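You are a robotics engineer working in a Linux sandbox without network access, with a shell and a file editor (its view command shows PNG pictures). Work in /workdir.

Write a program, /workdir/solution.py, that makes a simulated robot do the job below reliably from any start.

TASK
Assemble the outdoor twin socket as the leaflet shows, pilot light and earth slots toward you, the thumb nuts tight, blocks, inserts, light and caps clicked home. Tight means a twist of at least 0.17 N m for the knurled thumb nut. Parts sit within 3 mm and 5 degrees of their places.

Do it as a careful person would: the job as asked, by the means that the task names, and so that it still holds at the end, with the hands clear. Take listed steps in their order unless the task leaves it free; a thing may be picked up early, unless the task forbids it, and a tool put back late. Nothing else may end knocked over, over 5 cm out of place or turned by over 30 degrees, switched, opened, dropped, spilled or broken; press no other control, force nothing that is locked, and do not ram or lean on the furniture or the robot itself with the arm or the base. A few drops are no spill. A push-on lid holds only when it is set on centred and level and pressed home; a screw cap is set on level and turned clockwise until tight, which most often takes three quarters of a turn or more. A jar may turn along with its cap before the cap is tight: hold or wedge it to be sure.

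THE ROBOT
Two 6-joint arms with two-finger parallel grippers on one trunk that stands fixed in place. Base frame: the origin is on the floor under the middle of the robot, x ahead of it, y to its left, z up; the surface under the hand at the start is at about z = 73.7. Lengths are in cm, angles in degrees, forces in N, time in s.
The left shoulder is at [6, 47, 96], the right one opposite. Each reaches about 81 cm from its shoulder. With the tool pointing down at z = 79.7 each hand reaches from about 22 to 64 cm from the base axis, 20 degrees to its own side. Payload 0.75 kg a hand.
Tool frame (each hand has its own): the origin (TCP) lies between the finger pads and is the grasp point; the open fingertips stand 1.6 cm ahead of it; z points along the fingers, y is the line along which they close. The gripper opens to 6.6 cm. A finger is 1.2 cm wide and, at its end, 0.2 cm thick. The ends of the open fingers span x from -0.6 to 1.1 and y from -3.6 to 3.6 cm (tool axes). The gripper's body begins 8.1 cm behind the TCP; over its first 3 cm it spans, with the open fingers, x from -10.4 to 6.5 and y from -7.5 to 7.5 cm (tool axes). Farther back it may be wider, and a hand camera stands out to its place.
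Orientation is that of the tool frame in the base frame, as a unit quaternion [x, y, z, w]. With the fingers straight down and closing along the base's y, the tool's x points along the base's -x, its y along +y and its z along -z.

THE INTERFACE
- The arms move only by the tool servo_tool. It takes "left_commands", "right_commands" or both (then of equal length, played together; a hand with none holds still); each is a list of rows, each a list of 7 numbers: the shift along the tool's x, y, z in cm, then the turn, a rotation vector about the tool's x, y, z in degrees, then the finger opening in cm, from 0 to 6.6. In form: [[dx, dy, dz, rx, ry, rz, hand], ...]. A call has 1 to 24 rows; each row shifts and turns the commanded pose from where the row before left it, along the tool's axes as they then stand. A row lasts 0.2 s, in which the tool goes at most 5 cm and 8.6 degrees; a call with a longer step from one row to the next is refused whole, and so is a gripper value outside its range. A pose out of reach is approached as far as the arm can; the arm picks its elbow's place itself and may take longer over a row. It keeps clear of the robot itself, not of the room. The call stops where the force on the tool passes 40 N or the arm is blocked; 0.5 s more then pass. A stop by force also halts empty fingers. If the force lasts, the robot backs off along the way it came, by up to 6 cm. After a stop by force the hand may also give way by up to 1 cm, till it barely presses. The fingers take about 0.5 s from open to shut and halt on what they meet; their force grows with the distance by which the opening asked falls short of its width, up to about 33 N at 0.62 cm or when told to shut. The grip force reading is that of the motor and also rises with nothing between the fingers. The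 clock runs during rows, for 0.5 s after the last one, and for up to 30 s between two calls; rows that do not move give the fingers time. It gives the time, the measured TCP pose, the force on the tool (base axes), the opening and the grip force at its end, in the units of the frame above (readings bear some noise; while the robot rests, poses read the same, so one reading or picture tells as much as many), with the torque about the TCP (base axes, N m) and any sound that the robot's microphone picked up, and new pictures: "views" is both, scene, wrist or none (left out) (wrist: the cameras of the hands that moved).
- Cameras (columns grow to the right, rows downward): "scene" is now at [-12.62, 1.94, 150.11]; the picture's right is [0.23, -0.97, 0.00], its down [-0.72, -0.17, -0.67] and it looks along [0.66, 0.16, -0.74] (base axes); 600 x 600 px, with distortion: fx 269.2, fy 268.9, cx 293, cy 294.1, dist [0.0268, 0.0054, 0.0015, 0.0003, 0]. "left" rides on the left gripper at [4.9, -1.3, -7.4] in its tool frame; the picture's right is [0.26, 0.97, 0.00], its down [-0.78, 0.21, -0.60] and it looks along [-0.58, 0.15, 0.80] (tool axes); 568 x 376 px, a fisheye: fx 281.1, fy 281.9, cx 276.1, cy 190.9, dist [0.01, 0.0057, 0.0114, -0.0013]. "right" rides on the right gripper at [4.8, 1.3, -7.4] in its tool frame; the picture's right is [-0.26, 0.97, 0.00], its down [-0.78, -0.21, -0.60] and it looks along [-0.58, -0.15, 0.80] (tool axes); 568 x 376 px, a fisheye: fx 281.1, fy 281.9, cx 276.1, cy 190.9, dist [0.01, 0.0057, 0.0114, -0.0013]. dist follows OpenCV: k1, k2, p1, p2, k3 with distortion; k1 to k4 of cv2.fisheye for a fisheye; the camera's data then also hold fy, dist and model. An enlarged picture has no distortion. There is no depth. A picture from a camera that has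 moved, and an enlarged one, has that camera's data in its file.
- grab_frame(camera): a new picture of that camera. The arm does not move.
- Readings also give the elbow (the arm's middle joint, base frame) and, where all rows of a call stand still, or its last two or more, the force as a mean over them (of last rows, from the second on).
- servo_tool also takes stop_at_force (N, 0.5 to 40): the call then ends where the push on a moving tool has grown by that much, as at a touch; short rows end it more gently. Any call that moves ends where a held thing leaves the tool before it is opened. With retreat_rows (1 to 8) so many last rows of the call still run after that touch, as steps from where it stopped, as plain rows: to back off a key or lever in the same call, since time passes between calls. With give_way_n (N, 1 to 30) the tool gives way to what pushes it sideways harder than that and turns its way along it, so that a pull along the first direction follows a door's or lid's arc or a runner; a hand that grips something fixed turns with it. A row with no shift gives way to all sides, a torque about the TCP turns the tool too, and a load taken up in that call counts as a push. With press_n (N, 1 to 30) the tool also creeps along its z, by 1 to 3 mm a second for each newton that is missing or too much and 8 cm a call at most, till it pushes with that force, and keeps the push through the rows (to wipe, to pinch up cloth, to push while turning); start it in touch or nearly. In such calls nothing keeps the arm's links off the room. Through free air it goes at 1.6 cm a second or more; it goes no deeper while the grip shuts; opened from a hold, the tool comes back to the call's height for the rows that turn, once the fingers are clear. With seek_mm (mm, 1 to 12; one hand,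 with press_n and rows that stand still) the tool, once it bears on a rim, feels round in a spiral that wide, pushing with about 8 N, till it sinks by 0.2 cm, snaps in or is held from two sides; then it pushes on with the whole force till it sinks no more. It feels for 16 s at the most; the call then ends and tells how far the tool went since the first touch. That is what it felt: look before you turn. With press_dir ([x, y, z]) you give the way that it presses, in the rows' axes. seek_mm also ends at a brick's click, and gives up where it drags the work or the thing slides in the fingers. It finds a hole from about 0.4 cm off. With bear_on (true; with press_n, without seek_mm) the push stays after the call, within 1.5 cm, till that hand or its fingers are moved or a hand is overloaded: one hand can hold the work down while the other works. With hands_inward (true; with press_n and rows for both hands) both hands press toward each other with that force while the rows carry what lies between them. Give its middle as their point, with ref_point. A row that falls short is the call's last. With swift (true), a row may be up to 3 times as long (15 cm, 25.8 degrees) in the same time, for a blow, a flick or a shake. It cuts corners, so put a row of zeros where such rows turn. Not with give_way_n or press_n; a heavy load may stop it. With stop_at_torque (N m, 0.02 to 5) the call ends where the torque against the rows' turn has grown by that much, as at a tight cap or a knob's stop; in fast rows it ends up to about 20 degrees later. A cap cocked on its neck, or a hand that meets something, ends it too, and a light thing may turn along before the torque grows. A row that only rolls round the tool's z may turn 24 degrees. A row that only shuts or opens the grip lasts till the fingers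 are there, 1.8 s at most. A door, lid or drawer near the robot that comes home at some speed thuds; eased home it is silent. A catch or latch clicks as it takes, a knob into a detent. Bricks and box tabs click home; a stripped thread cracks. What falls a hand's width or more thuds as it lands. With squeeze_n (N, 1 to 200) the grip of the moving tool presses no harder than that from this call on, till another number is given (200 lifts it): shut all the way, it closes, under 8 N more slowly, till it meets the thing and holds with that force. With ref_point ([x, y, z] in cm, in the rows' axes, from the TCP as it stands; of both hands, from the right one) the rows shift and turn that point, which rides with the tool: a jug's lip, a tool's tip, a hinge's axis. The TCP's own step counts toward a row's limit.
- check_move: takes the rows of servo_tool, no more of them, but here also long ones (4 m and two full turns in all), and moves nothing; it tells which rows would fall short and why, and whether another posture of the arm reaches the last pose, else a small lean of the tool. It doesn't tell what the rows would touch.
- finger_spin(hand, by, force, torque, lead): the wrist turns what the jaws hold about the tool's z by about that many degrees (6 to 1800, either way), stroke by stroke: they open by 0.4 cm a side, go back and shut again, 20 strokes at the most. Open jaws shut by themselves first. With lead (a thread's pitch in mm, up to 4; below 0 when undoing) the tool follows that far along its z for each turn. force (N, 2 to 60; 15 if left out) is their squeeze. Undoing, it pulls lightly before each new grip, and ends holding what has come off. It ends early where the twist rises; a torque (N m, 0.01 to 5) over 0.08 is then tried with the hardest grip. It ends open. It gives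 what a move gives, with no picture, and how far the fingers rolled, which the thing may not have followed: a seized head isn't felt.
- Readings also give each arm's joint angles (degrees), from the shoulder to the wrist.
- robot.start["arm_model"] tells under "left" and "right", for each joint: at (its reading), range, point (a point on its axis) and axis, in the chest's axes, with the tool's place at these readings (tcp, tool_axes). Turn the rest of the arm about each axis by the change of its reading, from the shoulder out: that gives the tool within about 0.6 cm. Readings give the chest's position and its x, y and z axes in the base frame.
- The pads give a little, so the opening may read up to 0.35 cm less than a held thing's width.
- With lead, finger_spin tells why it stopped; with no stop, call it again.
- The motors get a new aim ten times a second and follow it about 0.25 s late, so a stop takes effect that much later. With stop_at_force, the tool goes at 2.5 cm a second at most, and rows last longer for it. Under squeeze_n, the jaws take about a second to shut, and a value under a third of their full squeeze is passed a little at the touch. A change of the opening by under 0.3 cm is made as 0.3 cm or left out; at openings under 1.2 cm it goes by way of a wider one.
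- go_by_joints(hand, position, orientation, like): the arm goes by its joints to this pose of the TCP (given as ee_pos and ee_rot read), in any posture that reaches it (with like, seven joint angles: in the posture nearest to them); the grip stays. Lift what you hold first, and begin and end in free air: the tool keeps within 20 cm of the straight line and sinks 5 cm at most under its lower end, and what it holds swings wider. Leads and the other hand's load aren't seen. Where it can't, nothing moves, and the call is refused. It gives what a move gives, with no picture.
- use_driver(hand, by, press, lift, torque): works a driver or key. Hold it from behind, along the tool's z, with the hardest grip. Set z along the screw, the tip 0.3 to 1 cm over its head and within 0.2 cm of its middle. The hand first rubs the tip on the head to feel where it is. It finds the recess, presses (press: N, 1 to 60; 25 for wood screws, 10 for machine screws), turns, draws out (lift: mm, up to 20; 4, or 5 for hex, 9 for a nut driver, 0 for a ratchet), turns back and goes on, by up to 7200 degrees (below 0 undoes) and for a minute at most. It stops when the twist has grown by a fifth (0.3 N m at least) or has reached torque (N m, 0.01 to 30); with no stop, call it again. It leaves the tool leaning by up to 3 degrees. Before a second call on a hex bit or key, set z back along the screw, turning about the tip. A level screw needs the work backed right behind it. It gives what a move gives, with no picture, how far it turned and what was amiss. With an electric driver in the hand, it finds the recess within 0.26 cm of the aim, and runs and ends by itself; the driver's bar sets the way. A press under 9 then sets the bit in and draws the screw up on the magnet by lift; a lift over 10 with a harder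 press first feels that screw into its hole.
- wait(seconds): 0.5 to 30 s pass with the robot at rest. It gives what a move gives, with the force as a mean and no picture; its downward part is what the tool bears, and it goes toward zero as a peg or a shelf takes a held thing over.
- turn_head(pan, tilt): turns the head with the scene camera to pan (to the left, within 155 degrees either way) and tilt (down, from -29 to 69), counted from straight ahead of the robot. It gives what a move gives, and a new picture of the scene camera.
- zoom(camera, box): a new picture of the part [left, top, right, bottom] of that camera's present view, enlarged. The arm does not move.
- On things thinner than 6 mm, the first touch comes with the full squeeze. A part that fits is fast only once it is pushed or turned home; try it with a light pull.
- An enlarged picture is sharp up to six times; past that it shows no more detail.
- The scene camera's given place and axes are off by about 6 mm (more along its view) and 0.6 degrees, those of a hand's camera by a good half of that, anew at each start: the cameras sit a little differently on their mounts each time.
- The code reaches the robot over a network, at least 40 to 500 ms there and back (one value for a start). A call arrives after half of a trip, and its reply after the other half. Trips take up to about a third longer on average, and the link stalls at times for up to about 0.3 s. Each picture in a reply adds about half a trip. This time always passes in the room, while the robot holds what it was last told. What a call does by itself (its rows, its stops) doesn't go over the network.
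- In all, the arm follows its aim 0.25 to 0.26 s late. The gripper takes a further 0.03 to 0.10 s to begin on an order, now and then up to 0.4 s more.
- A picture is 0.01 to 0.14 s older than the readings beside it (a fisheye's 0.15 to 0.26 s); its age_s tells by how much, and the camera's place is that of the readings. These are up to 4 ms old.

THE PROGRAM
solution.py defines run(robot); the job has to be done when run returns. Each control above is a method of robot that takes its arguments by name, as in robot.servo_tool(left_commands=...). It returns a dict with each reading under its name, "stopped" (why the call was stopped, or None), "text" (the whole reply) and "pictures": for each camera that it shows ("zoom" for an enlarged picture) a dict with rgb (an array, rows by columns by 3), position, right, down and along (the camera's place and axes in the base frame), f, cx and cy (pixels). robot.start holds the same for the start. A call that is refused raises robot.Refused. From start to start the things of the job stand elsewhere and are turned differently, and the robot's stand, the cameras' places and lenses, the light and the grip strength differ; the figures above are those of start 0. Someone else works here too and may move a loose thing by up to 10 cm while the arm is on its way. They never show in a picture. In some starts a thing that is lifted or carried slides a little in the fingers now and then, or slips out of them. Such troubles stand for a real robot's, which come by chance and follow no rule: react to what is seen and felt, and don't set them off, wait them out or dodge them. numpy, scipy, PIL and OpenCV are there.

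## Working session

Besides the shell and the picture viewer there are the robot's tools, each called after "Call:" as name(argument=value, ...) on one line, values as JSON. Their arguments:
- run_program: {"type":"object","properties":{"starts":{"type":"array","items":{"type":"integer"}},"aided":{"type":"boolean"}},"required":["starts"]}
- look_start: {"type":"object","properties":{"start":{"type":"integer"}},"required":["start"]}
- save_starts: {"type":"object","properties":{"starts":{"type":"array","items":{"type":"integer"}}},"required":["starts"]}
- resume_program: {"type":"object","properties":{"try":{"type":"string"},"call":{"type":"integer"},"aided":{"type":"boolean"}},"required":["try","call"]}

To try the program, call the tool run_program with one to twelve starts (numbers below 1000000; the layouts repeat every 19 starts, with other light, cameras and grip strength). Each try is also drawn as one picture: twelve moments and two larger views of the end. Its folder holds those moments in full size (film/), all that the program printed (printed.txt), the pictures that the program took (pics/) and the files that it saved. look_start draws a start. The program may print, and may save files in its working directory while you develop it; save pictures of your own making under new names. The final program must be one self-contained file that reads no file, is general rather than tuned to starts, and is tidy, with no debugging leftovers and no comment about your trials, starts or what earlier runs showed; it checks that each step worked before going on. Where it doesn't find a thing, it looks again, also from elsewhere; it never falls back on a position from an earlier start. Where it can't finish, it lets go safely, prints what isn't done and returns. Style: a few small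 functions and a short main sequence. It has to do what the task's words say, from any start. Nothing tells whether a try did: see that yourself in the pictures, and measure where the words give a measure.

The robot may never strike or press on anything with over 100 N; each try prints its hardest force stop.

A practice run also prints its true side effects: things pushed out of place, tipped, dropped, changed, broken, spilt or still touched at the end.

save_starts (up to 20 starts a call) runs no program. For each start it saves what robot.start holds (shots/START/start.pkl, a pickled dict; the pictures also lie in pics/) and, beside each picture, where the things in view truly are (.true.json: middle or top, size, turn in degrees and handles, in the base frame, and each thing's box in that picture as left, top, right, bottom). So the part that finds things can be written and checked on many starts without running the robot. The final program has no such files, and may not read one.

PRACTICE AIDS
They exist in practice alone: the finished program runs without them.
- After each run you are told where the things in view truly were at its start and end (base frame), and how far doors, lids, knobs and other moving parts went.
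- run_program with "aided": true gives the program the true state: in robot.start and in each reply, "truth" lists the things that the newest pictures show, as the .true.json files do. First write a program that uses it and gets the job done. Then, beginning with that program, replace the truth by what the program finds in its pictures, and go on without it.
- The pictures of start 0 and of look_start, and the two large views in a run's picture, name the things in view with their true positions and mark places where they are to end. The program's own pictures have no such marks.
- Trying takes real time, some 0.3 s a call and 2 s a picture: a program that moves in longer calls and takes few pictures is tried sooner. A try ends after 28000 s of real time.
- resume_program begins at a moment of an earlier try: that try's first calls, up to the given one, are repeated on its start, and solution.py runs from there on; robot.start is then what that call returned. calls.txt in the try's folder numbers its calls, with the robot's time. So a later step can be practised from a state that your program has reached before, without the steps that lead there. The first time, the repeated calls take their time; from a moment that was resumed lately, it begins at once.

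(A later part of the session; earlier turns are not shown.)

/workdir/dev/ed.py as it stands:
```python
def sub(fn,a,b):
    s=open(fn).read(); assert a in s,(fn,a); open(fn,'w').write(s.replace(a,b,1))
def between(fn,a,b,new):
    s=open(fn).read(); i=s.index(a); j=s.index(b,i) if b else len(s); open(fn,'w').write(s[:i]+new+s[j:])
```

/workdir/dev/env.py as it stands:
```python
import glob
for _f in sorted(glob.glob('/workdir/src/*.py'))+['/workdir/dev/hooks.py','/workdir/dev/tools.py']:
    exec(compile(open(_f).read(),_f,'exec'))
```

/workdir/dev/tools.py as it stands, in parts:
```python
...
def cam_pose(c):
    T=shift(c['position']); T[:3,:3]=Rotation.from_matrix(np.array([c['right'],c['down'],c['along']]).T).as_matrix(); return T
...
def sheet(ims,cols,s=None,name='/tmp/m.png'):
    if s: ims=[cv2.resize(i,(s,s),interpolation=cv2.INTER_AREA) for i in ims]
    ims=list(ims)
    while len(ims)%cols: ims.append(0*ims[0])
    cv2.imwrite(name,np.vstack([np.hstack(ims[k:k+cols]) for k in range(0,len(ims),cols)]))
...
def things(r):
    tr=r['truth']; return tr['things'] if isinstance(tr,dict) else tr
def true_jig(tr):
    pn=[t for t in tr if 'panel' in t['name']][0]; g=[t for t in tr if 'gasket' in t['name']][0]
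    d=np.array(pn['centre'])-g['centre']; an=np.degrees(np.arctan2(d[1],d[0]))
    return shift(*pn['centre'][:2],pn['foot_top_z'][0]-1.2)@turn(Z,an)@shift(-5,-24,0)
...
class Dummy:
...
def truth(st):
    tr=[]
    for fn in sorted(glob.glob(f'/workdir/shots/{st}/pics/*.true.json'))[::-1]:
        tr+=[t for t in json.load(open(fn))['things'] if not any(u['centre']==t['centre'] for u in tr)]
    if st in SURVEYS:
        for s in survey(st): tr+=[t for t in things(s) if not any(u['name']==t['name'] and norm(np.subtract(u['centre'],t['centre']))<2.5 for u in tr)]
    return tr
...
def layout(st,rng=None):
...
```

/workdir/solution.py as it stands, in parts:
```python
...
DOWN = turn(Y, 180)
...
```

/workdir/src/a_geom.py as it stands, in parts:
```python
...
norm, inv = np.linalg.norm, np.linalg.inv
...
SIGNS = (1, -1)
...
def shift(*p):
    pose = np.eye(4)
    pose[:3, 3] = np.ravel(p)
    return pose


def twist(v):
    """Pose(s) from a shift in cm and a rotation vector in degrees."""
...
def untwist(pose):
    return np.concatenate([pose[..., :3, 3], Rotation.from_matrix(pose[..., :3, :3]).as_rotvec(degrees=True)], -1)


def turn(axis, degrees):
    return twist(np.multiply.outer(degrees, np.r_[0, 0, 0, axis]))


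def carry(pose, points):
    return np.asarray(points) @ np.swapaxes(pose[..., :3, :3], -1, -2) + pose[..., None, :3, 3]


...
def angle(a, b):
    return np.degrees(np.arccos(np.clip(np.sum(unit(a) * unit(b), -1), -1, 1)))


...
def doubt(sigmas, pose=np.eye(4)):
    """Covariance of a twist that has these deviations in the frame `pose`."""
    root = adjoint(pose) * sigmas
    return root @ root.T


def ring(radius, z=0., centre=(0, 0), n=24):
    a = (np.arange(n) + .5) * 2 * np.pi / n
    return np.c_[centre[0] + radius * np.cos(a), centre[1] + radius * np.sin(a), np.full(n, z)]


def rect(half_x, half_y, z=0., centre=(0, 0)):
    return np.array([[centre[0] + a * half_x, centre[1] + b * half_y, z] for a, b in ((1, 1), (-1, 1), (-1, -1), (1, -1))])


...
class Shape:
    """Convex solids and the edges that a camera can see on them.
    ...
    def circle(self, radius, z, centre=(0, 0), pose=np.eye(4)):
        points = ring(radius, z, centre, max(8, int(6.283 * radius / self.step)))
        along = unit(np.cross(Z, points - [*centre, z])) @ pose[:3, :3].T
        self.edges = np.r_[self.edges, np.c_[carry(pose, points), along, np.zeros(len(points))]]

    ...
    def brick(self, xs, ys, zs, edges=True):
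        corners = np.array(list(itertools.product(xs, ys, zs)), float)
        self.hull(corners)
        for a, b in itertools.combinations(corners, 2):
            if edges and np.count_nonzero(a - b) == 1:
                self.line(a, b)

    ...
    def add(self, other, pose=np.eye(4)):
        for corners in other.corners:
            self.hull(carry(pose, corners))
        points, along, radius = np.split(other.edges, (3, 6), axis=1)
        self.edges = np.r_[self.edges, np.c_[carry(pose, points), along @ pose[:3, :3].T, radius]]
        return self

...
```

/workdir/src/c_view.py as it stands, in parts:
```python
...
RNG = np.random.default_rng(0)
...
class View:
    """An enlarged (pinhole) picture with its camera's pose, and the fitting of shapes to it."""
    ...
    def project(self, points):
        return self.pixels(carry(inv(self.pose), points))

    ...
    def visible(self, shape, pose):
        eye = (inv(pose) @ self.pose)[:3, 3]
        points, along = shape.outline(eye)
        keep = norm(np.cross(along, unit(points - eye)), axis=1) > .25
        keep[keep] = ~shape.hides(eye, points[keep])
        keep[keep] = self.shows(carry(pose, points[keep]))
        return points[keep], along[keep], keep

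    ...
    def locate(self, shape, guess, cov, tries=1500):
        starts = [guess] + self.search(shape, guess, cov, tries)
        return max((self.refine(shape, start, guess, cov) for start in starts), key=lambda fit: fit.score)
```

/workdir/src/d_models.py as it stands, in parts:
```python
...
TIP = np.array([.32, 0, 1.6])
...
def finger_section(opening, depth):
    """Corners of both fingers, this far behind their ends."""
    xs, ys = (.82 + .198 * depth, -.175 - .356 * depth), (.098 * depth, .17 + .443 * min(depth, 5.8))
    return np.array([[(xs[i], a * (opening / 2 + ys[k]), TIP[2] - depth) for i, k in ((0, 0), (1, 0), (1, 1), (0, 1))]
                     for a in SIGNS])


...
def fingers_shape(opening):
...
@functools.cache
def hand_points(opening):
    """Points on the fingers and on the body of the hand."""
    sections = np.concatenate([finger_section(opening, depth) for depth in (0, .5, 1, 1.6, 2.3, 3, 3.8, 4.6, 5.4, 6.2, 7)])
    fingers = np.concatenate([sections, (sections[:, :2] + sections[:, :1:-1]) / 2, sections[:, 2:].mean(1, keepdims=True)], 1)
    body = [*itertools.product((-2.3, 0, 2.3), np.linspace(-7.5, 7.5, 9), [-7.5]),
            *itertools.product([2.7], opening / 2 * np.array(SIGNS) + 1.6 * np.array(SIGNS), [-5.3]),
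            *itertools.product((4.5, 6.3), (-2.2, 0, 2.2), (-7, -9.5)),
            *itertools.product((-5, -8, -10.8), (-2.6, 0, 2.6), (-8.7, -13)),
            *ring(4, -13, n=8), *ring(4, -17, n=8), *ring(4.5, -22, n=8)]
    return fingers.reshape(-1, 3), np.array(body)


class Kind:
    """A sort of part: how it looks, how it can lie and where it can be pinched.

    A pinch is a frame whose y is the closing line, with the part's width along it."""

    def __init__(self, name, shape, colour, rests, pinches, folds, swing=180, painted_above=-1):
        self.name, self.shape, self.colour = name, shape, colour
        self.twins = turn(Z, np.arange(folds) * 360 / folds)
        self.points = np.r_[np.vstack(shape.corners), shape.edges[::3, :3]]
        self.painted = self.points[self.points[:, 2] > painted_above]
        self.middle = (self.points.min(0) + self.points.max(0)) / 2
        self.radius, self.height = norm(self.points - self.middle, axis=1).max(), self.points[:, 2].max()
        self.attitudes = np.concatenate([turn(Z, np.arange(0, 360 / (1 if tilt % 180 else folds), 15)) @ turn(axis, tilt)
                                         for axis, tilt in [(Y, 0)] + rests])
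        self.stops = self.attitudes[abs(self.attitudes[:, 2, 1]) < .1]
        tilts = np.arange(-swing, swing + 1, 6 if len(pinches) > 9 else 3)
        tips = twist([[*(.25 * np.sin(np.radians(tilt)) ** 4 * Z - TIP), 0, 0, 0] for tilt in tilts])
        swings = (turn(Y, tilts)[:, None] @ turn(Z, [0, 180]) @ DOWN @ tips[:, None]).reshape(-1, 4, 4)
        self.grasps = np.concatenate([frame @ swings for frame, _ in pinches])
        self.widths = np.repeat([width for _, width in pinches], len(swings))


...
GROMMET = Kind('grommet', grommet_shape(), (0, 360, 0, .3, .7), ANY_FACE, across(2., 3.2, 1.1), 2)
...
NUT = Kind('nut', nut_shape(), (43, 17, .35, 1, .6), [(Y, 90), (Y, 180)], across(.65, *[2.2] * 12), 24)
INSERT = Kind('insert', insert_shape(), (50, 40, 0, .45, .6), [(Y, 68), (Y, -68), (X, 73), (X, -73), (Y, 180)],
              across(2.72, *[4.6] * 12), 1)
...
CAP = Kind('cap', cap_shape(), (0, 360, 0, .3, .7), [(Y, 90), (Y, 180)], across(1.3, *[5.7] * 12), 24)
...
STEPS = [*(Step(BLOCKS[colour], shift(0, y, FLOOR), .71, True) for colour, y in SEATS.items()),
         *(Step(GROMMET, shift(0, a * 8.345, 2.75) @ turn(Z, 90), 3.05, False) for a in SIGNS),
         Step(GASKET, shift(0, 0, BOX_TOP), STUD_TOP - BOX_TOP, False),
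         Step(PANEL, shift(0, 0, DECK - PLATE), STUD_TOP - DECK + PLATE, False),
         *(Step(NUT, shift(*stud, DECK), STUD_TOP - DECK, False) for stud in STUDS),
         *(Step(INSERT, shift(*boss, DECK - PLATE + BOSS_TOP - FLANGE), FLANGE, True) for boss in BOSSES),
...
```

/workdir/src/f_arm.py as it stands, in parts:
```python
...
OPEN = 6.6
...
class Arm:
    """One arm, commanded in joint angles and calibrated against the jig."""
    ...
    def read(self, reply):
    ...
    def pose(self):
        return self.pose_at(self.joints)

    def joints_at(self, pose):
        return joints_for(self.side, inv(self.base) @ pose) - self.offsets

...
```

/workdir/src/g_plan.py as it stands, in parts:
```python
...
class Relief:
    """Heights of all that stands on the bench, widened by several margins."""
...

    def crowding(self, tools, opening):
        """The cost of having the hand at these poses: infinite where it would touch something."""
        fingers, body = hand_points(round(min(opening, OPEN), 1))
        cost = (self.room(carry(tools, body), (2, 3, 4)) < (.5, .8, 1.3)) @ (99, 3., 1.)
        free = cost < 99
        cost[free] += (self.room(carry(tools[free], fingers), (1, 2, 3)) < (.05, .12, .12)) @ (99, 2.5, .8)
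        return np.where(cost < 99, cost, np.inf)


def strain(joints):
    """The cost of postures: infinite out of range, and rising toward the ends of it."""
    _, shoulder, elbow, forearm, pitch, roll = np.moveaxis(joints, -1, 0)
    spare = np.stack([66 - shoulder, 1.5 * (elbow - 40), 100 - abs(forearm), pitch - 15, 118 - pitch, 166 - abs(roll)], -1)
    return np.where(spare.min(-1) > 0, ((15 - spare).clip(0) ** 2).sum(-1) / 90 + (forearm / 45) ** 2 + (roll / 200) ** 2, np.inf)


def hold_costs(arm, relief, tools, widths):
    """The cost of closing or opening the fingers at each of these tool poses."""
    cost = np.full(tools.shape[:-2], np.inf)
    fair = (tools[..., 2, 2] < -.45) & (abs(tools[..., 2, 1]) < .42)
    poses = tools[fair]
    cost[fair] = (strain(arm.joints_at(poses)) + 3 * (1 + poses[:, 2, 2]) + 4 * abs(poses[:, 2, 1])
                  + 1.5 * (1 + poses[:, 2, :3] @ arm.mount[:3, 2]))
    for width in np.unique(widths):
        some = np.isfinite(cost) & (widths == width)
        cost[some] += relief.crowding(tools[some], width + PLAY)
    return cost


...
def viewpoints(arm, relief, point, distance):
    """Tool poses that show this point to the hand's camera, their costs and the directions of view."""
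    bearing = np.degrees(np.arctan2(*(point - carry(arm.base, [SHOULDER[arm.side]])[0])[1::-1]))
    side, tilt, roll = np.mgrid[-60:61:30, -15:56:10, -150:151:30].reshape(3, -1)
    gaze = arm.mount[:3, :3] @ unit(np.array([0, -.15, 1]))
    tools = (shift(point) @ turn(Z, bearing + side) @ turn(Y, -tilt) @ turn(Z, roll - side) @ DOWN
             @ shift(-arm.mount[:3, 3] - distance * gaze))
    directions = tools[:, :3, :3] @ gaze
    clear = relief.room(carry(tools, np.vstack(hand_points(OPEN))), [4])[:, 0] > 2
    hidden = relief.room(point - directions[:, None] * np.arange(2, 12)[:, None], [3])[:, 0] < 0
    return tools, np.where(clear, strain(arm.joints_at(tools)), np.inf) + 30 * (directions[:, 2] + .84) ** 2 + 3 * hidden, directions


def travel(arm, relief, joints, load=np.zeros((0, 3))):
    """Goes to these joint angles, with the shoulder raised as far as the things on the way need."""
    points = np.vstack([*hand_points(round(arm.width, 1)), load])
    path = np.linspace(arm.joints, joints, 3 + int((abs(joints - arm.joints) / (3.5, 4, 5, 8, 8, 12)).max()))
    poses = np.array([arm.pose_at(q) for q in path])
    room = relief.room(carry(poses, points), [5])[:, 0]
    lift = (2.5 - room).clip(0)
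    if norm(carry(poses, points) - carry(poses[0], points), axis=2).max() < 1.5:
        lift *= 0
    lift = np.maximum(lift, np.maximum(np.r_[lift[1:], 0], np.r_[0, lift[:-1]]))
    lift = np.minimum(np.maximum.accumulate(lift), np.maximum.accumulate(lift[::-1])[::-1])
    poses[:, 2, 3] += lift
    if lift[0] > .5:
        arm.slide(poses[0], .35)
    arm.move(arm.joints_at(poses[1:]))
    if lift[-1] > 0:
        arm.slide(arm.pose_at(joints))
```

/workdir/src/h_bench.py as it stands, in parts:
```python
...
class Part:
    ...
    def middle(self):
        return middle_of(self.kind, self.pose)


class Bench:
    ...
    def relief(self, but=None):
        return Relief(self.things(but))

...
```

```bash
cd /workdir && ls runs/00[2-9]_start[13]/pics runs/010_start3/pics | head -150 | tr '\n' ' '; cat dev/e3.py | head -20; sed -n 1,33p dev/e4.py
```

```text
runs/002_start1/pics: 000_left.json 000_left.png 000_right.json 000_right.png 000_scene.json 000_scene.png  runs/003_start1/pics: 000_left.json 000_left.png 000_right.json 000_right.png 000_scene.json 000_scene.png 001_scene.json 001_scene.png 002_scene.json 002_scene.png 003_zoom.json 003_zoom.png 004_zoom.json 004_zoom.png 005_zoom.json 005_zoom.png 006_zoom.json 006_zoom.png 007_zoom.json 007_zoom.png 008_zoom.json 008_zoom.png  runs/004_start1/pics: 000_left.json 000_left.png 000_right.json 000_right.png 000_scene.json 000_scene.png 002_left.json 002_left.png 002_scene.json 002_scene.png 003_zoom.json 003_zoom.png 004_zoom.json 004_zoom.png 005_zoom.json 005_zoom.png 006_zoom.json 006_zoom.png 007_zoom.json 007_zoom.png 008_left.json 008_left.png 008_scene.json 008_scene.png 009_zoom.json 009_zoom.png 010_left.json 010_left.png 010_scene.json 010_scene.png 011_zoom.json 011_zoom.png 013_right.json 013_right.png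 015_zoom.json 015_zoom.png 016_right.json 016_right.png 017_zoom.json 017_zoom.png  runs/005_start1/pics: 000_left.json 000_left.png 000_right.json 000_right.png 000_scene.json 000_scene.png 078_scene.json 078_scene.png 079_zoom.json 079_zoom.png 081_zoom.json 081_zoom.png 083_zoom.json 083_zoom.png 086_zoom.json 086_zoom.png  runs/006_start1/pics: 000_left.json 000_left.png 000_right.json 000_right.png 000_scene.json 000_scene.png 004_scene.json 004_scene.png 005_zoom.json 005_zoom.png 006_zoom.json 006_zoom.png 007_zoom.json 007_zoom.png 008_zoom.json 008_zoom.png  runs/006_start3/pics: 000_left.json 000_left.png 000_right.json 000_right.png 000_scene.json 000_scene.png 004_scene.json 004_scene.png 005_zoom.json 005_zoom.png 006_zoom.json 006_zoom.png 007_zoom.json 007_zoom.png 008_zoom.json 008_zoom.png  runs/008_start3/pics: 000_left.json 000_left.png 000_right.json 000_right.png 000_scene.json 000_scene.png 002_scene.json 002_scene.png 004_zoom.json 004_zoom.png 007_zoom.json 007_zoom.png 009_zoom.json 009_zoom.png 012_zoom.json 012_zoom.png 014_zoom.json 014_zoom.png 020_zoom.json 020_zoom.png 022_zoom.json def run(robot):
    t0=time.time()
    L=Arm(robot,'left'); R=Arm(robot,'right')
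    R.move([25,-62,108],DOWN); L.move([25,66,108],DOWN)
    r=robot.turn_head(pan=0,tilt=52); c=r['pictures']['scene']
    out=[r]
    for P,rad in (([45,4,75],58),([46,30,75],24),([46,0,75],24),([46,-28,75],24)):
        out.append(zoom_on(robot,'scene',c,P,rad))
    pickle.dump(out,open('survey.pkl','wb'))
    print(time.time()-t0)
def run(robot):
    L=Arm(robot,'left'); R=Arm(robot,'right')
    tr=robot.start['truth']; tr=tr['things'] if isinstance(tr,dict) else tr
    pn=[t for t in tr if 'panel' in t['name']][0]; g=[t for t in tr if 'gasket' in t['name']][0]
    d=np.array(pn['centre'])-g['centre']; a=np.degrees(np.arctan2(d[1],d[0]))
    B=np.array([*pn['centre'][:2],pn['foot_top_z'][0]-1.2])+Rz(a)@[-5,-24,0]
    park={'left':[25,66,108],'right':[25,-62,108]}
    R.move(park['right'],DOWN); L.move(park['left'],DOWN)
    r=robot.turn_head(pan=0,tilt=52); c=r['pictures']['scene']
    sv=[r]
    for P,rad in (([45,4,75],58),([46,30,75],24),([46,0,75],24),([46,-28,75],24),(B+[0,0,3],14)):
        sv.append(zoom_on(robot,'scene',c,P,rad))
    pickle.dump(sv,open('survey.pkl','wb'))
    rng=np.random.default_rng(0); out=[]
    for A in (L,R):
        az0=np.degrees(np.arctan2(*(B-SH[A.side])[1::-1]))
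        jmove(A,B+Rz(az0)@[-12,0,22],Rz(az0)@Ry(-20)@DOWN)
        ps=[]
        while len(ps)<22:
            az=rng.uniform(-70,70); roll=rng.uniform(-165,165)
            Rt=Rz(az0+az)@Ry(-rng.uniform(-10,45))@Rz(roll-az)@DOWN
            v=Rt@np.array([-.58,.15 if A is L else -.15,.8])
            if v[2]>-0.6: continue
            p=B+[0,0,3]-v*rng.uniform(10,18)-Rt[:,0]*2
            if p[2]>B[2]+12.5 and okq(A.side,p,Rt): ps.append((roll,p,Rt))
        ps.sort(key=lambda x:x[0])
        for _,p,Rt in ps[::2]+ps[1::2][::-1]:
            r=jmove(A,p,Rt,hold=4)
            z=robot.zoom(camera=A.side,box=[100,0,468,340])
            out.append(dict(side=A.side,r=r,cmd=(A.cp,A.cR),pic=z['pictures']['zoom']))
        jmove(A,B+Rz(az0)@[-12,0,22],Rz(az0)@Ry(-20)@DOWN)
        jmove(A,np.array(park[A.side]),DOWN)
    pickle.dump(dict(B=B,a=a,views=out),open('box.pkl','wb'))
```

```bash
cd /workdir && cat > /tmp/t.py <<'E'
exec(open('/workdir/dev/env.py').read())
ims=[cv2.imread(f) for f in sorted(glob.glob('runs/005_start1/pics/0*_zoom.png'))]
sheet([(255*(i/255.)**.55).astype('u1') for i in ims],2,600)
E
python /tmp/t.py; sed -n 55,69p dev/e5.py
```

```text
                v=A.look(c,max(t['size'])*.6+.3)
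                out['parts'].append(dict(t=t,side=A.side,rgb=v.rgb,f=v.f,cx=v.centre[0]+.5,cy=v.centre[1]+.5,pose=v.pose))
        go(A,shift(0,0,6)@A.pose,0); go(A,via,0)
        if A is L:
          for k in range(6):
            T=shift(rng.uniform(-3,3),rng.uniform(0,6),14)@turn(Z,az0)@turn(Y,-20)@turn(Z,rng.uniform(-60,60))@DOWN; q=A.joints_at(T)
            s=np.sign(q-A.joints); c=q-A.droop+s*FRICTION; A.play([c]*4)
            for it in range(5):
                e=A.joints-q; print('settle',k,it,e,A.pose[:3,3]-T[:3,3],A.droop)
                if it==4: break
                m=np.ones(6) if k%2 else abs(e)>np.array([.03,.03,.04,.08,.08,.15])
                A.droop=A.droop+e*m; c=q-A.droop+s*FRICTION; b=c-s*m*(2*FRICTION+.5)
                A.play([b,b,c,c,c])
        go(A,park[A.side],0)
    pickle.dump(out,open('data.pkl','wb'))
```

View /tmp/m.png

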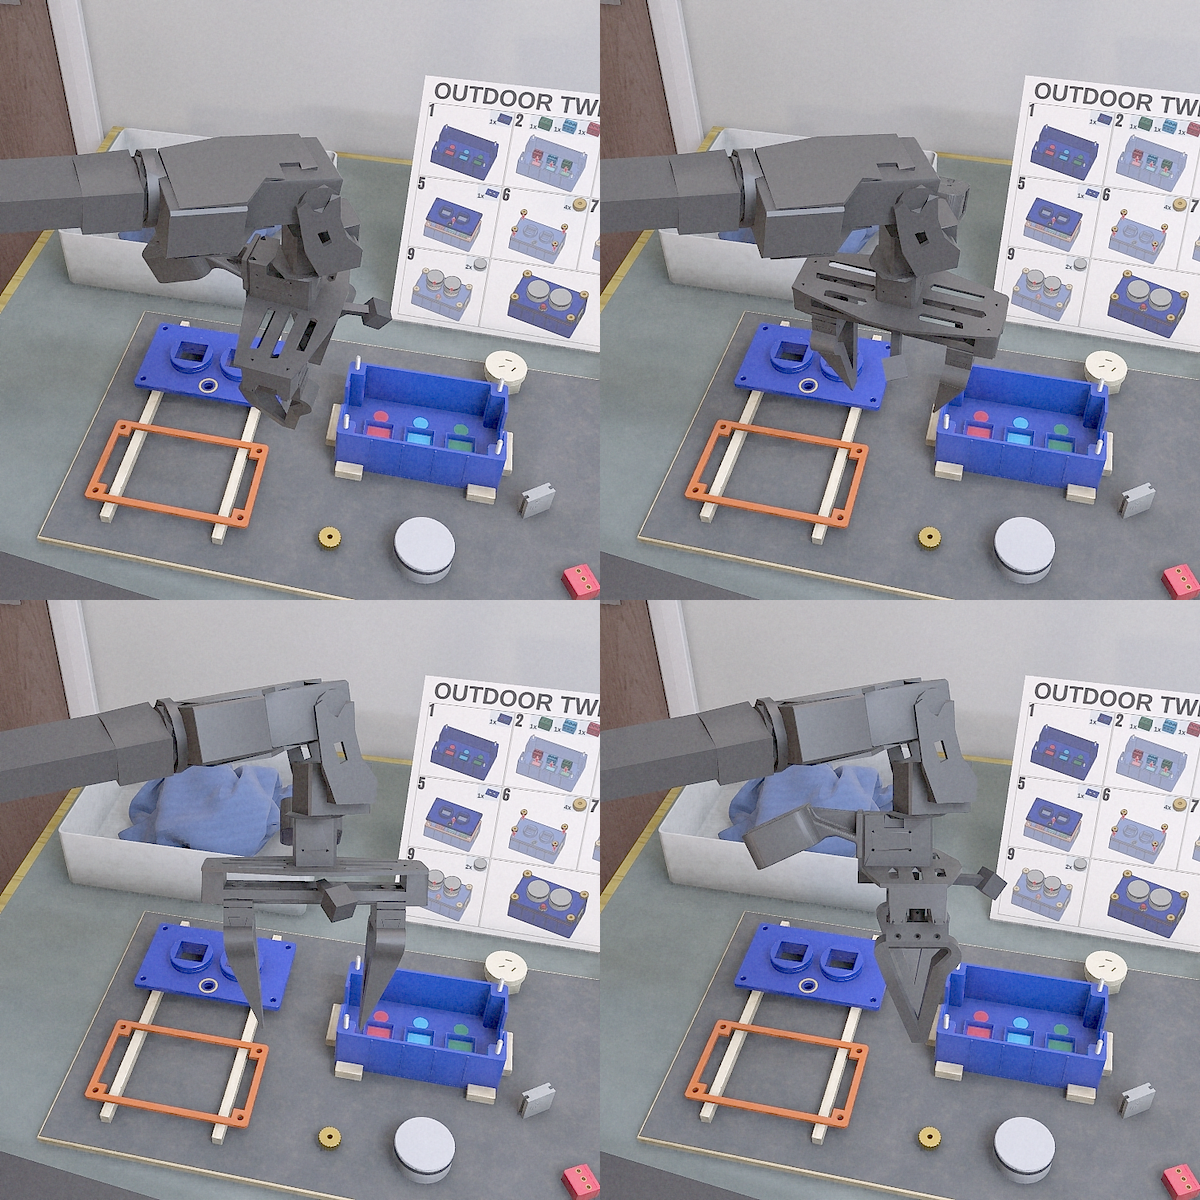

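```bash
cd /workdir && sed -n 38,54p dev/e5.py; python - <<'E'
import pickle
d=pickle.load(open('/workdir/runs/005_start1/data.pkl','rb'))
print({k:(len(v) if hasattr(v,'__len__') else v) for k,v in d.items()})
for k in d:
    if isinstance(d[k],list) and d[k]: print(k,type(d[k][0]), d[k][0].keys() if isinstance(d[k][0],dict) else len(d[k][0]))
E
```

```text
        az0=np.degrees(np.arctan2(*(-sh)[1::-1])); via=turn(Z,az0)@shift(-12,0,22)@turn(Y,-20)@DOWN
        go(A,via,0)
        for T in views(3*Z,7,(10,16),12.5):
            go(A,T); v=A.look(3*Z,12); f=v.locate(BOX,np.eye(4),v.cov+doubt([.1]*3+[.2]*3)); A.learn(v,f)
            print(A.side,A.reply['time'],f.match,untwist(f.pose),A.errors)
        go(A,via)
        for op in (0,1.5,3,4.5,6.6):
            A.opening=op; A.play([A.command]*3); v=A.look(A.pose[:3,3],6)
            out['own'].append(dict(side=A.side,rgb=v.rgb,f=v.f,cx=v.centre[0]+.5,cy=v.centre[1]+.5,width=A.width,mount=A.mount,given=A.given_mount))
        seen=set()
        for t in tr:
            c=carry(B,[t['centre']])[0]
            if (c[1]>0)!=(A is L) or (t['name'],t['tilt']) in seen or 'red t' in t['name']: continue
            if 'insert' not in t['name'] and c[0]>8: continue
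            seen.add((t['name'],t['tilt'])); big=t['size'][0]>10
            for T in views(c,4,(8,12) if big else (6,9),9 if abs(c[1])<15 and abs(c[0])<13 else 5.5,-.55):
                go(A,shift(0,0,4)@A.pose,0); go(A,shift(0,0,4)@T,0); go(A,T)Traceback (most recent call last):
  File "<stdin>", line 2, in <module>
FileNotFoundError: [Errno 2] No such file or directory: '/workdir/runs/005_start1/data.pkl'
```

```bash
cd /workdir && ls runs/005_start1; tail -22 runs/005_start1/solution.py; tail -5 runs/005_start1/printed.txt | cut -c1-250
```

```text
calls.txt
film
film.png
pics
printed.txt
solution.py
    for i in range(3):
        L.move(); sh('zero')
    for ax in range(3):
        for sg in (1,-1):
            for i in range(6):
                d=np.zeros(3); d[ax]=0.1*sg
                L.move(L.cp+d); sh('ax%d %d'%(ax,sg))
    for d in ([3,0,0],[-3,0,0],[0,3,0],[0,-3,0],[0,0,3],[0,0,-3]):
        L.move(L.cp+d); sh(str(d))
        L.move(hold=4); sh('hold')
        L.read(robot.wait(seconds=2)); sh('wait')
    print(L.r['text'])
    print(robot.check_move(left_commands=[[-15,0,0,0,0,0,6.6]])['text'])
    L.move([30,15,100],Rz(90)@DOWN); sh('g')
    r=robot.turn_head(pan=18,tilt=42)
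    robot.zoom(camera='scene',box=[220,220,380,380])
    L.move([30,15,100],Rz(0)@DOWN); sh('g')
    robot.zoom(camera='scene',box=[220,220,380,380])
    L.move([25,12,105],Rz(18)@Ry(35)@DOWN); sh('g')
    robot.zoom(camera='scene',box=[220,220,380,380])
    L.move([25,12,105],Rz(18)@Ry(35)@Rz(90)@DOWN); sh('g')
    robot.zoom(camera='scene',box=[220,220,380,380])
left hand would fall short: row 1 (row 1: the arm is stretched; short by 6.5 cm and 0.0 degrees; no clear posture reaches the last pose from here; it does with the tool turned by [-21.0, -21.0, 0.0] degrees about the base axes)
g        74.9 p [30.29 14.84 99.7 ] err [ 0.29 -0.16 -0.3 ] dq [-0.33  0.78 -0.48  0.2  -0.1  -0.63] f [ 2.2 -3.3  0.5] [-0.04, -0.01, -0.02]
g        79.4 p [30.1  15.02 99.81] err [ 0.1   0.02 -0.19] dq [-0.23  0.38 -0.08  0.1   0.1   0.37] f [ 1.3 -1.3  0.4] [-0.02, -0.05, 0.02]
g        81.1 p [ 24.75  12.21 105.03] err [-0.25  0.21  0.03] dq [ 0.24 -0.71  0.59 -0.51 -0.11 -0.44] f [-2.4  3.5 -1.8] [-0.03, -0.07, -0.03]
g        84.2 p [ 24.8   12.13 105.15] err [-0.2   0.13  0.15] dq [ 0.14 -0.61  0.49 -0.11 -0.11 -0.64] f [-2.7  1.1 -0.4] [0.03, 0.0, -0.1]
```

```bash
cd /workdir && cat > /tmp/t.py <<'E'
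exec(open('/workdir/dev/env.py').read())
Ts=[shift(30.29,14.84,99.7)@turn(Z,90)@DOWN,shift(30.1,15.02,99.81)@DOWN,shift(24.75,12.21,105.03)@turn(Z,18)@turn(Y,35)@DOWN,shift(24.8,12.13,105.15)@turn(Z,18)@turn(Y,35)@turn(Z,90)@DOWN]
A=Arm(Dummy(1),'left'); ims=[]
s=Shape(.3).add(fingers_shape(6.6)); s.edges=s.edges[::2]; c=Shape(.2); c.brick((-.6,.6),(-.6,.6),(-1.5,-.3)); s.add(c,A.mount)
r=Shape(.3); r.brick((-1.6,1.6),(-7.5,7.5),(-9.9,-7.5)); s.add(r)
for T,f in zip(Ts,sorted(glob.glob('runs/005_start1/pics/0*_zoom.png'))):
    p=json.load(open(f[:-3]+'json')); p['rgb']=cv2.imread(f)[...,::-1].copy(); v=View(p,cam_pose(p))
    fit=v.locate(s,T,doubt([.5,.5,.5,2,2,2]),4000); print(fit.match,untwist(inv(T)@fit.pose)); T=fit.pose
    cc=v.project(carry(T,[[-1,0,-7]]))[0]; h=150; o=cc-h; sc=700/(2*h)
    im=cv2.warpAffine((255*(v.rgb[...,::-1]/255.)**.5).astype('u1'),np.array([[sc,0,-o[0]*sc],[0,sc,-o[1]*sc]]),(700,700),flags=cv2.INTER_CUBIC)
    for u in v.project(carry(T,v.visible(s,T)[0])): cv2.circle(im,tuple(((u-o)*sc).astype(int)),1,(0,255,0),-1)
    for u in v.project(carry(T,hand_points(6.6)[1])): cv2.circle(im,tuple(((u-o)*sc).astype(int)),2,(0,0,255),-1)
    ims.append(im)
sheet(ims,2)
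E
python /tmp/t.py
```

```text
0.4156649820352699 [ 0.224 -0.406 -0.199  2.895 -0.175  1.187]
0.6588176718492297 [-0.399 -0.229 -0.174 -1.211 -2.354 -0.483]
0.6612390469837096 [-0.028 -0.189  0.176 -0.759 -1.787 -0.066]
0.5906708454348443 [ 0.077  0.315  0.298  2.907  0.364 -0.022]
```

View /tmp/m.png

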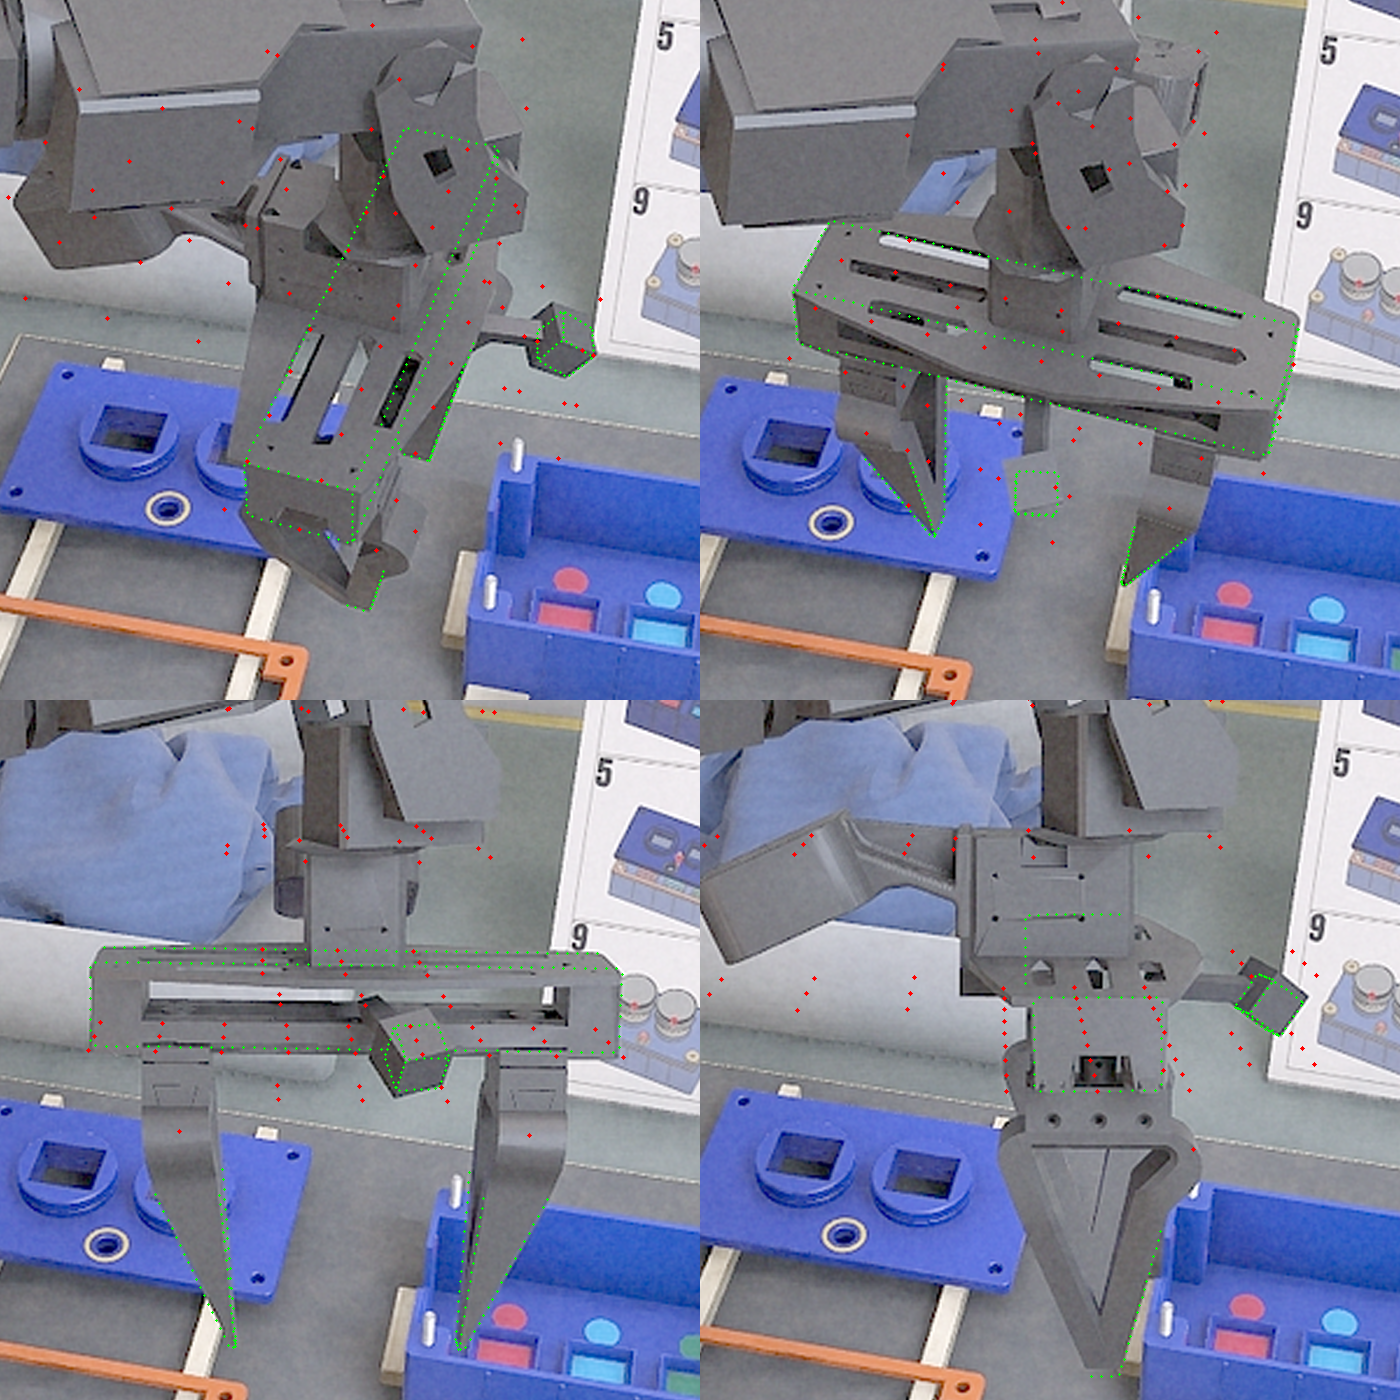

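```bash
cd /workdir && python - <<'E'
exec(open('dev/ed.py').read())
between('src/d_models.py','def hand_points(opening):','class Kind:','''def hand_points(side, opening):
    """Points on the fingers, and on the hand's rail, camera, bracket and wrist."""
    sections = np.concatenate([finger_section(opening, depth) for depth in (0, .5, 1, 1.6, 2.3, 3, 3.8, 4.6, 5.4, 6.2, 7)])
    fingers = np.concatenate([sections, (sections[:, :2] + sections[:, :1:-1]) / 2, sections[:, 2:].mean(1, keepdims=True)], 1)
    bulges = [(2.65, a * (opening / 2 + y), -5.3) for a in SIGNS for y in (.6, 2.7)]
    camera = turn(Z, -15 if side == 'left' else 15) @ shift(5.05, 0, -7.4) @ turn(Y, -37)
    body = [*((a * (2.8 - .14 * abs(y)), y, -7.7) for a in (-1, 0, 1) for y in np.linspace(-7.5, 7.5, 11)),
            *carry(camera, [*rect(.75, .75, -.3), *rect(.75, .75, -1.8)]),
            *((x, y, z) for x, z in ((-6.3, -11.5), (-8.1, -10.6), (-9.9, -9.8), (-11, -12.3)) for y in (-2.3, -.8, .8, 2.3)),
            *ring(3.4, -13, n=8), *ring(3.6, -17, n=8), *ring(4.5, -22, n=8)]
    return np.r_[fingers.reshape(-1, 3), bulges], np.array(body)


''')
sub('src/g_plan.py','def crowding(self, tools, opening):','def crowding(self, side, tools, opening):')
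sub('src/g_plan.py','hand_points(round(min(opening, OPEN), 1))','hand_points(side, round(min(opening, OPEN), 1))')
sub('src/g_plan.py','relief.crowding(tools[some]','relief.crowding(arm.side, tools[some]')
sub('src/g_plan.py','hand_points(OPEN)','hand_points(arm.side, OPEN)')
sub('src/g_plan.py','hand_points(round(arm.width, 1))','hand_points(arm.side, round(arm.width, 1))')
sub('src/g_plan.py','66 - shoulder, 1.5 * (elbow - 40)','68.5 - shoulder, 1.5 * (elbow - 39.3)')
E
cat > /tmp/t.py <<'E'
exec(open('/workdir/dev/env.py').read())
np.set_printoptions(precision=0)
m=Dummy(0).start['arm_model']['left']; print([j['range'] for j in m['joints']] if 'joints' in m else m)
UP={NUT:.2,INSERT:.25,CAP:.7,GROMMET:.6}
for st in range(19):
    b=layout(st)
    for p in b.parts[2:]:
        k=p.kind
        if p.middle[0]<7: continue
        R=b.relief(p); c=np.array([hold_costs(a,R,p.pose@k.grasps,k.widths) for a in b.arms])
        R2=Relief(b.things(p)+[(s.kind.shape,s.goal) for s in itertools.takewhile(lambda s:s.kind is not k,STEPS)]); c2=np.array([hold_costs(a,R2,p.pose@k.grasps,k.widths) for a in b.arms])
        if c2.min()<4: continue
        i=RNG.choice(np.flatnonzero((p.pose@k.grasps)[:,2,2]<-.5),20000); T=p.pose@k.grasps[i]@shift(TIP); e=RNG.uniform(-1,1,(len(i),4))*(1,35 if k is GROMMET else 8,4,14)
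        T2=turn(Z,e[:,1])@T@twist(np.c_[0*e[:,:3],e[:,3],e[:,2],0*e[:,0]]); T2[:,:3,3]=T[:,:3,3]+abs(e[:,:1])*UP[k]*Z; T=T2@shift(-TIP)
        c3=np.array([hold_costs(a,R,T,k.widths[i]+.6*(k is GROMMET)) for a in b.arms]); a,g=np.unravel_index(c3.argmin(),c3.shape); T=T[g]
        print(st,k.name,p.middle,'now %.1f later %.1f | awkward now %.1f n %d'%(c.min(),c2.min(),c3.min(),np.isfinite(c3).sum()),*(('lr'[a],'tilt %d'%angle(-Z,T[:3,2]),'cam down' if T[2,0]<0 else 'cam up',b.arms[a].joints_at(T),e[g],k.widths[i[g]]) if c3.min()<99 else ()))
E
python /tmp/t.py
```

```text
{'at': [51.34, 14.11, 0.0, 75.23, 0.1, 91.89, 51.14], 'range': [[-175.0, 175.0], [-104.0, 70.0], [0.0, 0.0], [2.0, 178.0], [-175.0, 175.0], [-105.0, 126.0], [-175.0, 175.0]], 'point': [[6.0, 47.0, -4.8], [6.0, 47.0, 0.0], [6.0, 47.0, 0.0], [14.18, 36.78, 27.64], [26.67, 21.16, 27.87], [32.92, 13.35, 27.99], [32.76, 13.52, 17.51]], 'axis': [[0.0, 0.0, -1.0], [0.7809, 0.6247, 0.0], [0.0, 0.0, 0.0], [0.7809, 0.6247, 0.0], [-0.6247, 0.7808, -0.0115], [0.7809, 0.6247, -0.0017], [0.0148, -0.0158, 0.9998]], 'slides': [False, False, False, False, False, False, False], 'tcp': [32.63, 13.67, 8.02], 'tool_axes': [[-0.9999, 0.0027, 0.014], [0.0029, 0.9999, 0.0157], [-0.014, 0.0158, -0.9998]]}
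1 insert [10. -9.  2.] now 3.2 later 6.6 | awkward now 2.3 n 662 r tilt 31 cam down [43. 60. 49. -7. 40. 28.] [ 1.  4. -0. -9.] 4.6
3 grommet [10.  1.  2.] now 6.3 later 6.3 | awkward now 2.6 n 140 l tilt 31 cam down [-40.  61.  46.   5.  43. -18.] [ 1. 12. -4.  5.] 3.2
4 grommet [ 9. -4.  2.] now inf later inf | awkward now 5.8 n 3 l tilt 28 cam down [-41.  60.  47.   1.  44. -24.] [ 1. 24.  1. 12.] 1.1
5 insert [9. 1. 2.] now 5.4 later inf | awkward now 2.1 n 92 l tilt 29 cam down [-41.  58.  53.   9.  41. -35.] [-0.  6.  3. 10.] 4.6
7 insert [13. -0.  2.] now 4.5 later inf | awkward now 3.4 n 339 l tilt 37 cam up [-39.  62.  47.  19.  36. 146.] [ 0. -3.  2. -3.] 4.6
8 nut [11.  7.  1.] now 2.5 later 7.1 | awkward now 1.6 n 579 l tilt 16 cam up [-35.  60.  48.   5.  56. 147.] [-1.  8. -2. -4.] 2.2
8 cap [11. -4.  1.] now inf later inf | awkward now 8.9 n 3 l tilt 35 cam down [-40.  65.  41.  -1.  38. -18.] [ 1. -6.  3. 13.] 5.7
10 insert [12. -5.  2.] now 4.2 later inf | awkward now 2.8 n 218 l tilt 34 cam up [-40.  61.  49.   3.  35. 154.] [ -1.  -5.   2. -14.] 4.6
11 nut [ 15. -19.  -0.] now 4.1 later 4.1 | awkward now 2.8 n 350 r tilt 32 cam up [  30.   60.   54.  -14.   35. -148.] [-1.  7. -4.  6.] 2.2
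12 nut [12.  4.  1.] now 3.0 later 5.9 | awkward now 1.9 n 589 l tilt 22 cam up [-37.  60.  49.   4.  48. 151.] [ 0.  4.  3. -8.] 2.2
12 insert [11. -3.  2.] now 10.6 later inf | awkward now 2.9 n 175 l tilt 35 cam down [-44.  61.  48.  11.  37. -36.] [ 0. -6. -3. 12.] 4.6
13 nut [11.  3.  1.] now inf later inf | awkward now 7.9 n 50 l tilt 50 cam down [-27.  68.  45. -57.  48.  85.] [ 1.  8. -3.  1.] 2.2
13 insert [13. -3.  2.] now inf later inf | awkward now 6.2 n 38 r tilt 46 cam down [ 42.  65.  45. -27.  28.  49.] [  1.   3.  -3. -14.] 4.6
14 insert [ 9. -9.  2.] now 4.0 later 4.0 | awkward now 2.4 n 569 r tilt 29 cam down [ 40.  59.  50. -11.  43.  42.] [ -0.  -4.  -3. -11.] 4.6
14 cap [13.  4.  1.] now 7.5 later inf | awkward now 3.9 n 138 l tilt 34 cam down [-37.  61.  51.  11.  35. -37.] [-1. -6. -2. 12.] 5.7
16 insert [10.  2.  2.] now 2.6 later inf | awkward now 1.9 n 268 l tilt 30 cam down [-40.  57.  53.  11.  41. -30.] [ 1. -4.  0.  6.] 4.6
16 cap [10. -8.  1.] now inf later inf | awkward now 4.2 n 47 r tilt 29 cam down [40. 63. 43. -6. 45. 36.] [ -1.  -2.  -2. -13.] 5.7
17 insert [11.  3.  2.] now 1.8 later inf | awkward now 1.8 n 461 l tilt 29 cam down [-42.  59.  48.  14.  45. -29.] [1. 1. 0. 1.] 4.6
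18 grommet [12. -7.  2.] now inf later inf | awkward now 3.0 n 584 r tilt 41 cam up [ 32.  64.  49.  33.  33. 132.] [  0. -19.  -0.   1.] 1.1
```

Call:
save_starts(starts=[27,46,23,32])

```text
shots/27: start.pkl, pics/000_scene.true.json, pics/000_right.true.json, pics/000_left.true.json
shots/46: start.pkl, pics/000_scene.true.json, pics/000_right.true.json, pics/000_left.true.json
shots/23: start.pkl, pics/000_scene.true.json, pics/000_right.true.json, pics/000_left.true.json
shots/32: start.pkl, pics/000_scene.true.json, pics/000_right.true.json, pics/000_left.true.json
```

```bash
cd /workdir && cat > /tmp/t.py <<'E'
exec(open('/workdir/dev/env.py').read())
np.set_printoptions(precision=1)
for st in (8,27,46,4,23,13,32):
    tr=truth(st); J=true_jig(tr); print(st,untwist(J)[[0,1,2,5]],[(t['name'][-5:],carry(inv(J),[t['centre']])[0][:2].round(1).tolist()) for t in tr if carry(inv(J),[t['centre']])[0][0]>7 or 'light' in t['name']])
E
python /tmp/t.py
```

```text
8 [48.5  4.4 75.1  3.4] [('b nut', [10.7, 6.6]), ('nsert', [8.1, -13.2]), ('r cap', [12.6, -31.5]), ('r cap', [10.8, -4.2]), ('light', [-6.7, -34.1])]
27 [48.5  4.4 74.6  3.4] [('b nut', [10.7, 6.6]), ('nsert', [8.1, -13.2]), ('r cap', [12.6, -31.5]), ('r cap', [10.8, -4.2]), ('light', [-6.7, -34.1])]
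46 [48.5  4.4 75.7  3.4] [('b nut', [10.7, 6.6]), ('nsert', [8.1, -13.2]), ('r cap', [12.6, -31.5]), ('r cap', [10.8, -4.2]), ('light', [-6.7, -34.1])]
4 [48.4  6.  75.   5. ] [('ommet', [8.6, -3.8]), ('b nut', [12.1, -19.6]), ('b nut', [13.5, -11.8]), ('nsert', [13.5, 9.5]), ('r cap', [12.5, -26.6]), ('light', [-4.0, -23.1])]
23 [48.4  6.  75.3  5. ] [('ommet', [8.6, -3.8]), ('b nut', [12.1, -19.7]), ('b nut', [13.5, -11.8]), ('nsert', [13.5, 9.5]), ('r cap', [12.5, -26.6]), ('light', [-4.0, -23.1])]
13 [49.6  1.3 75.6  3.8] [('b nut', [11.1, 2.9]), ('nsert', [12.8, -3.3]), ('r cap', [11.2, -30.2]), ('nsert', [12.1, -17.6]), ('light', [-7.2, -26.6])]
32 [49.6  1.3 75.   3.8] [('b nut', [11.1, 2.9]), ('nsert', [12.8, -3.3]), ('r cap', [11.2, -30.2]), ('nsert', [12.1, -17.6]), ('light', [-7.2, -26.6])]
```

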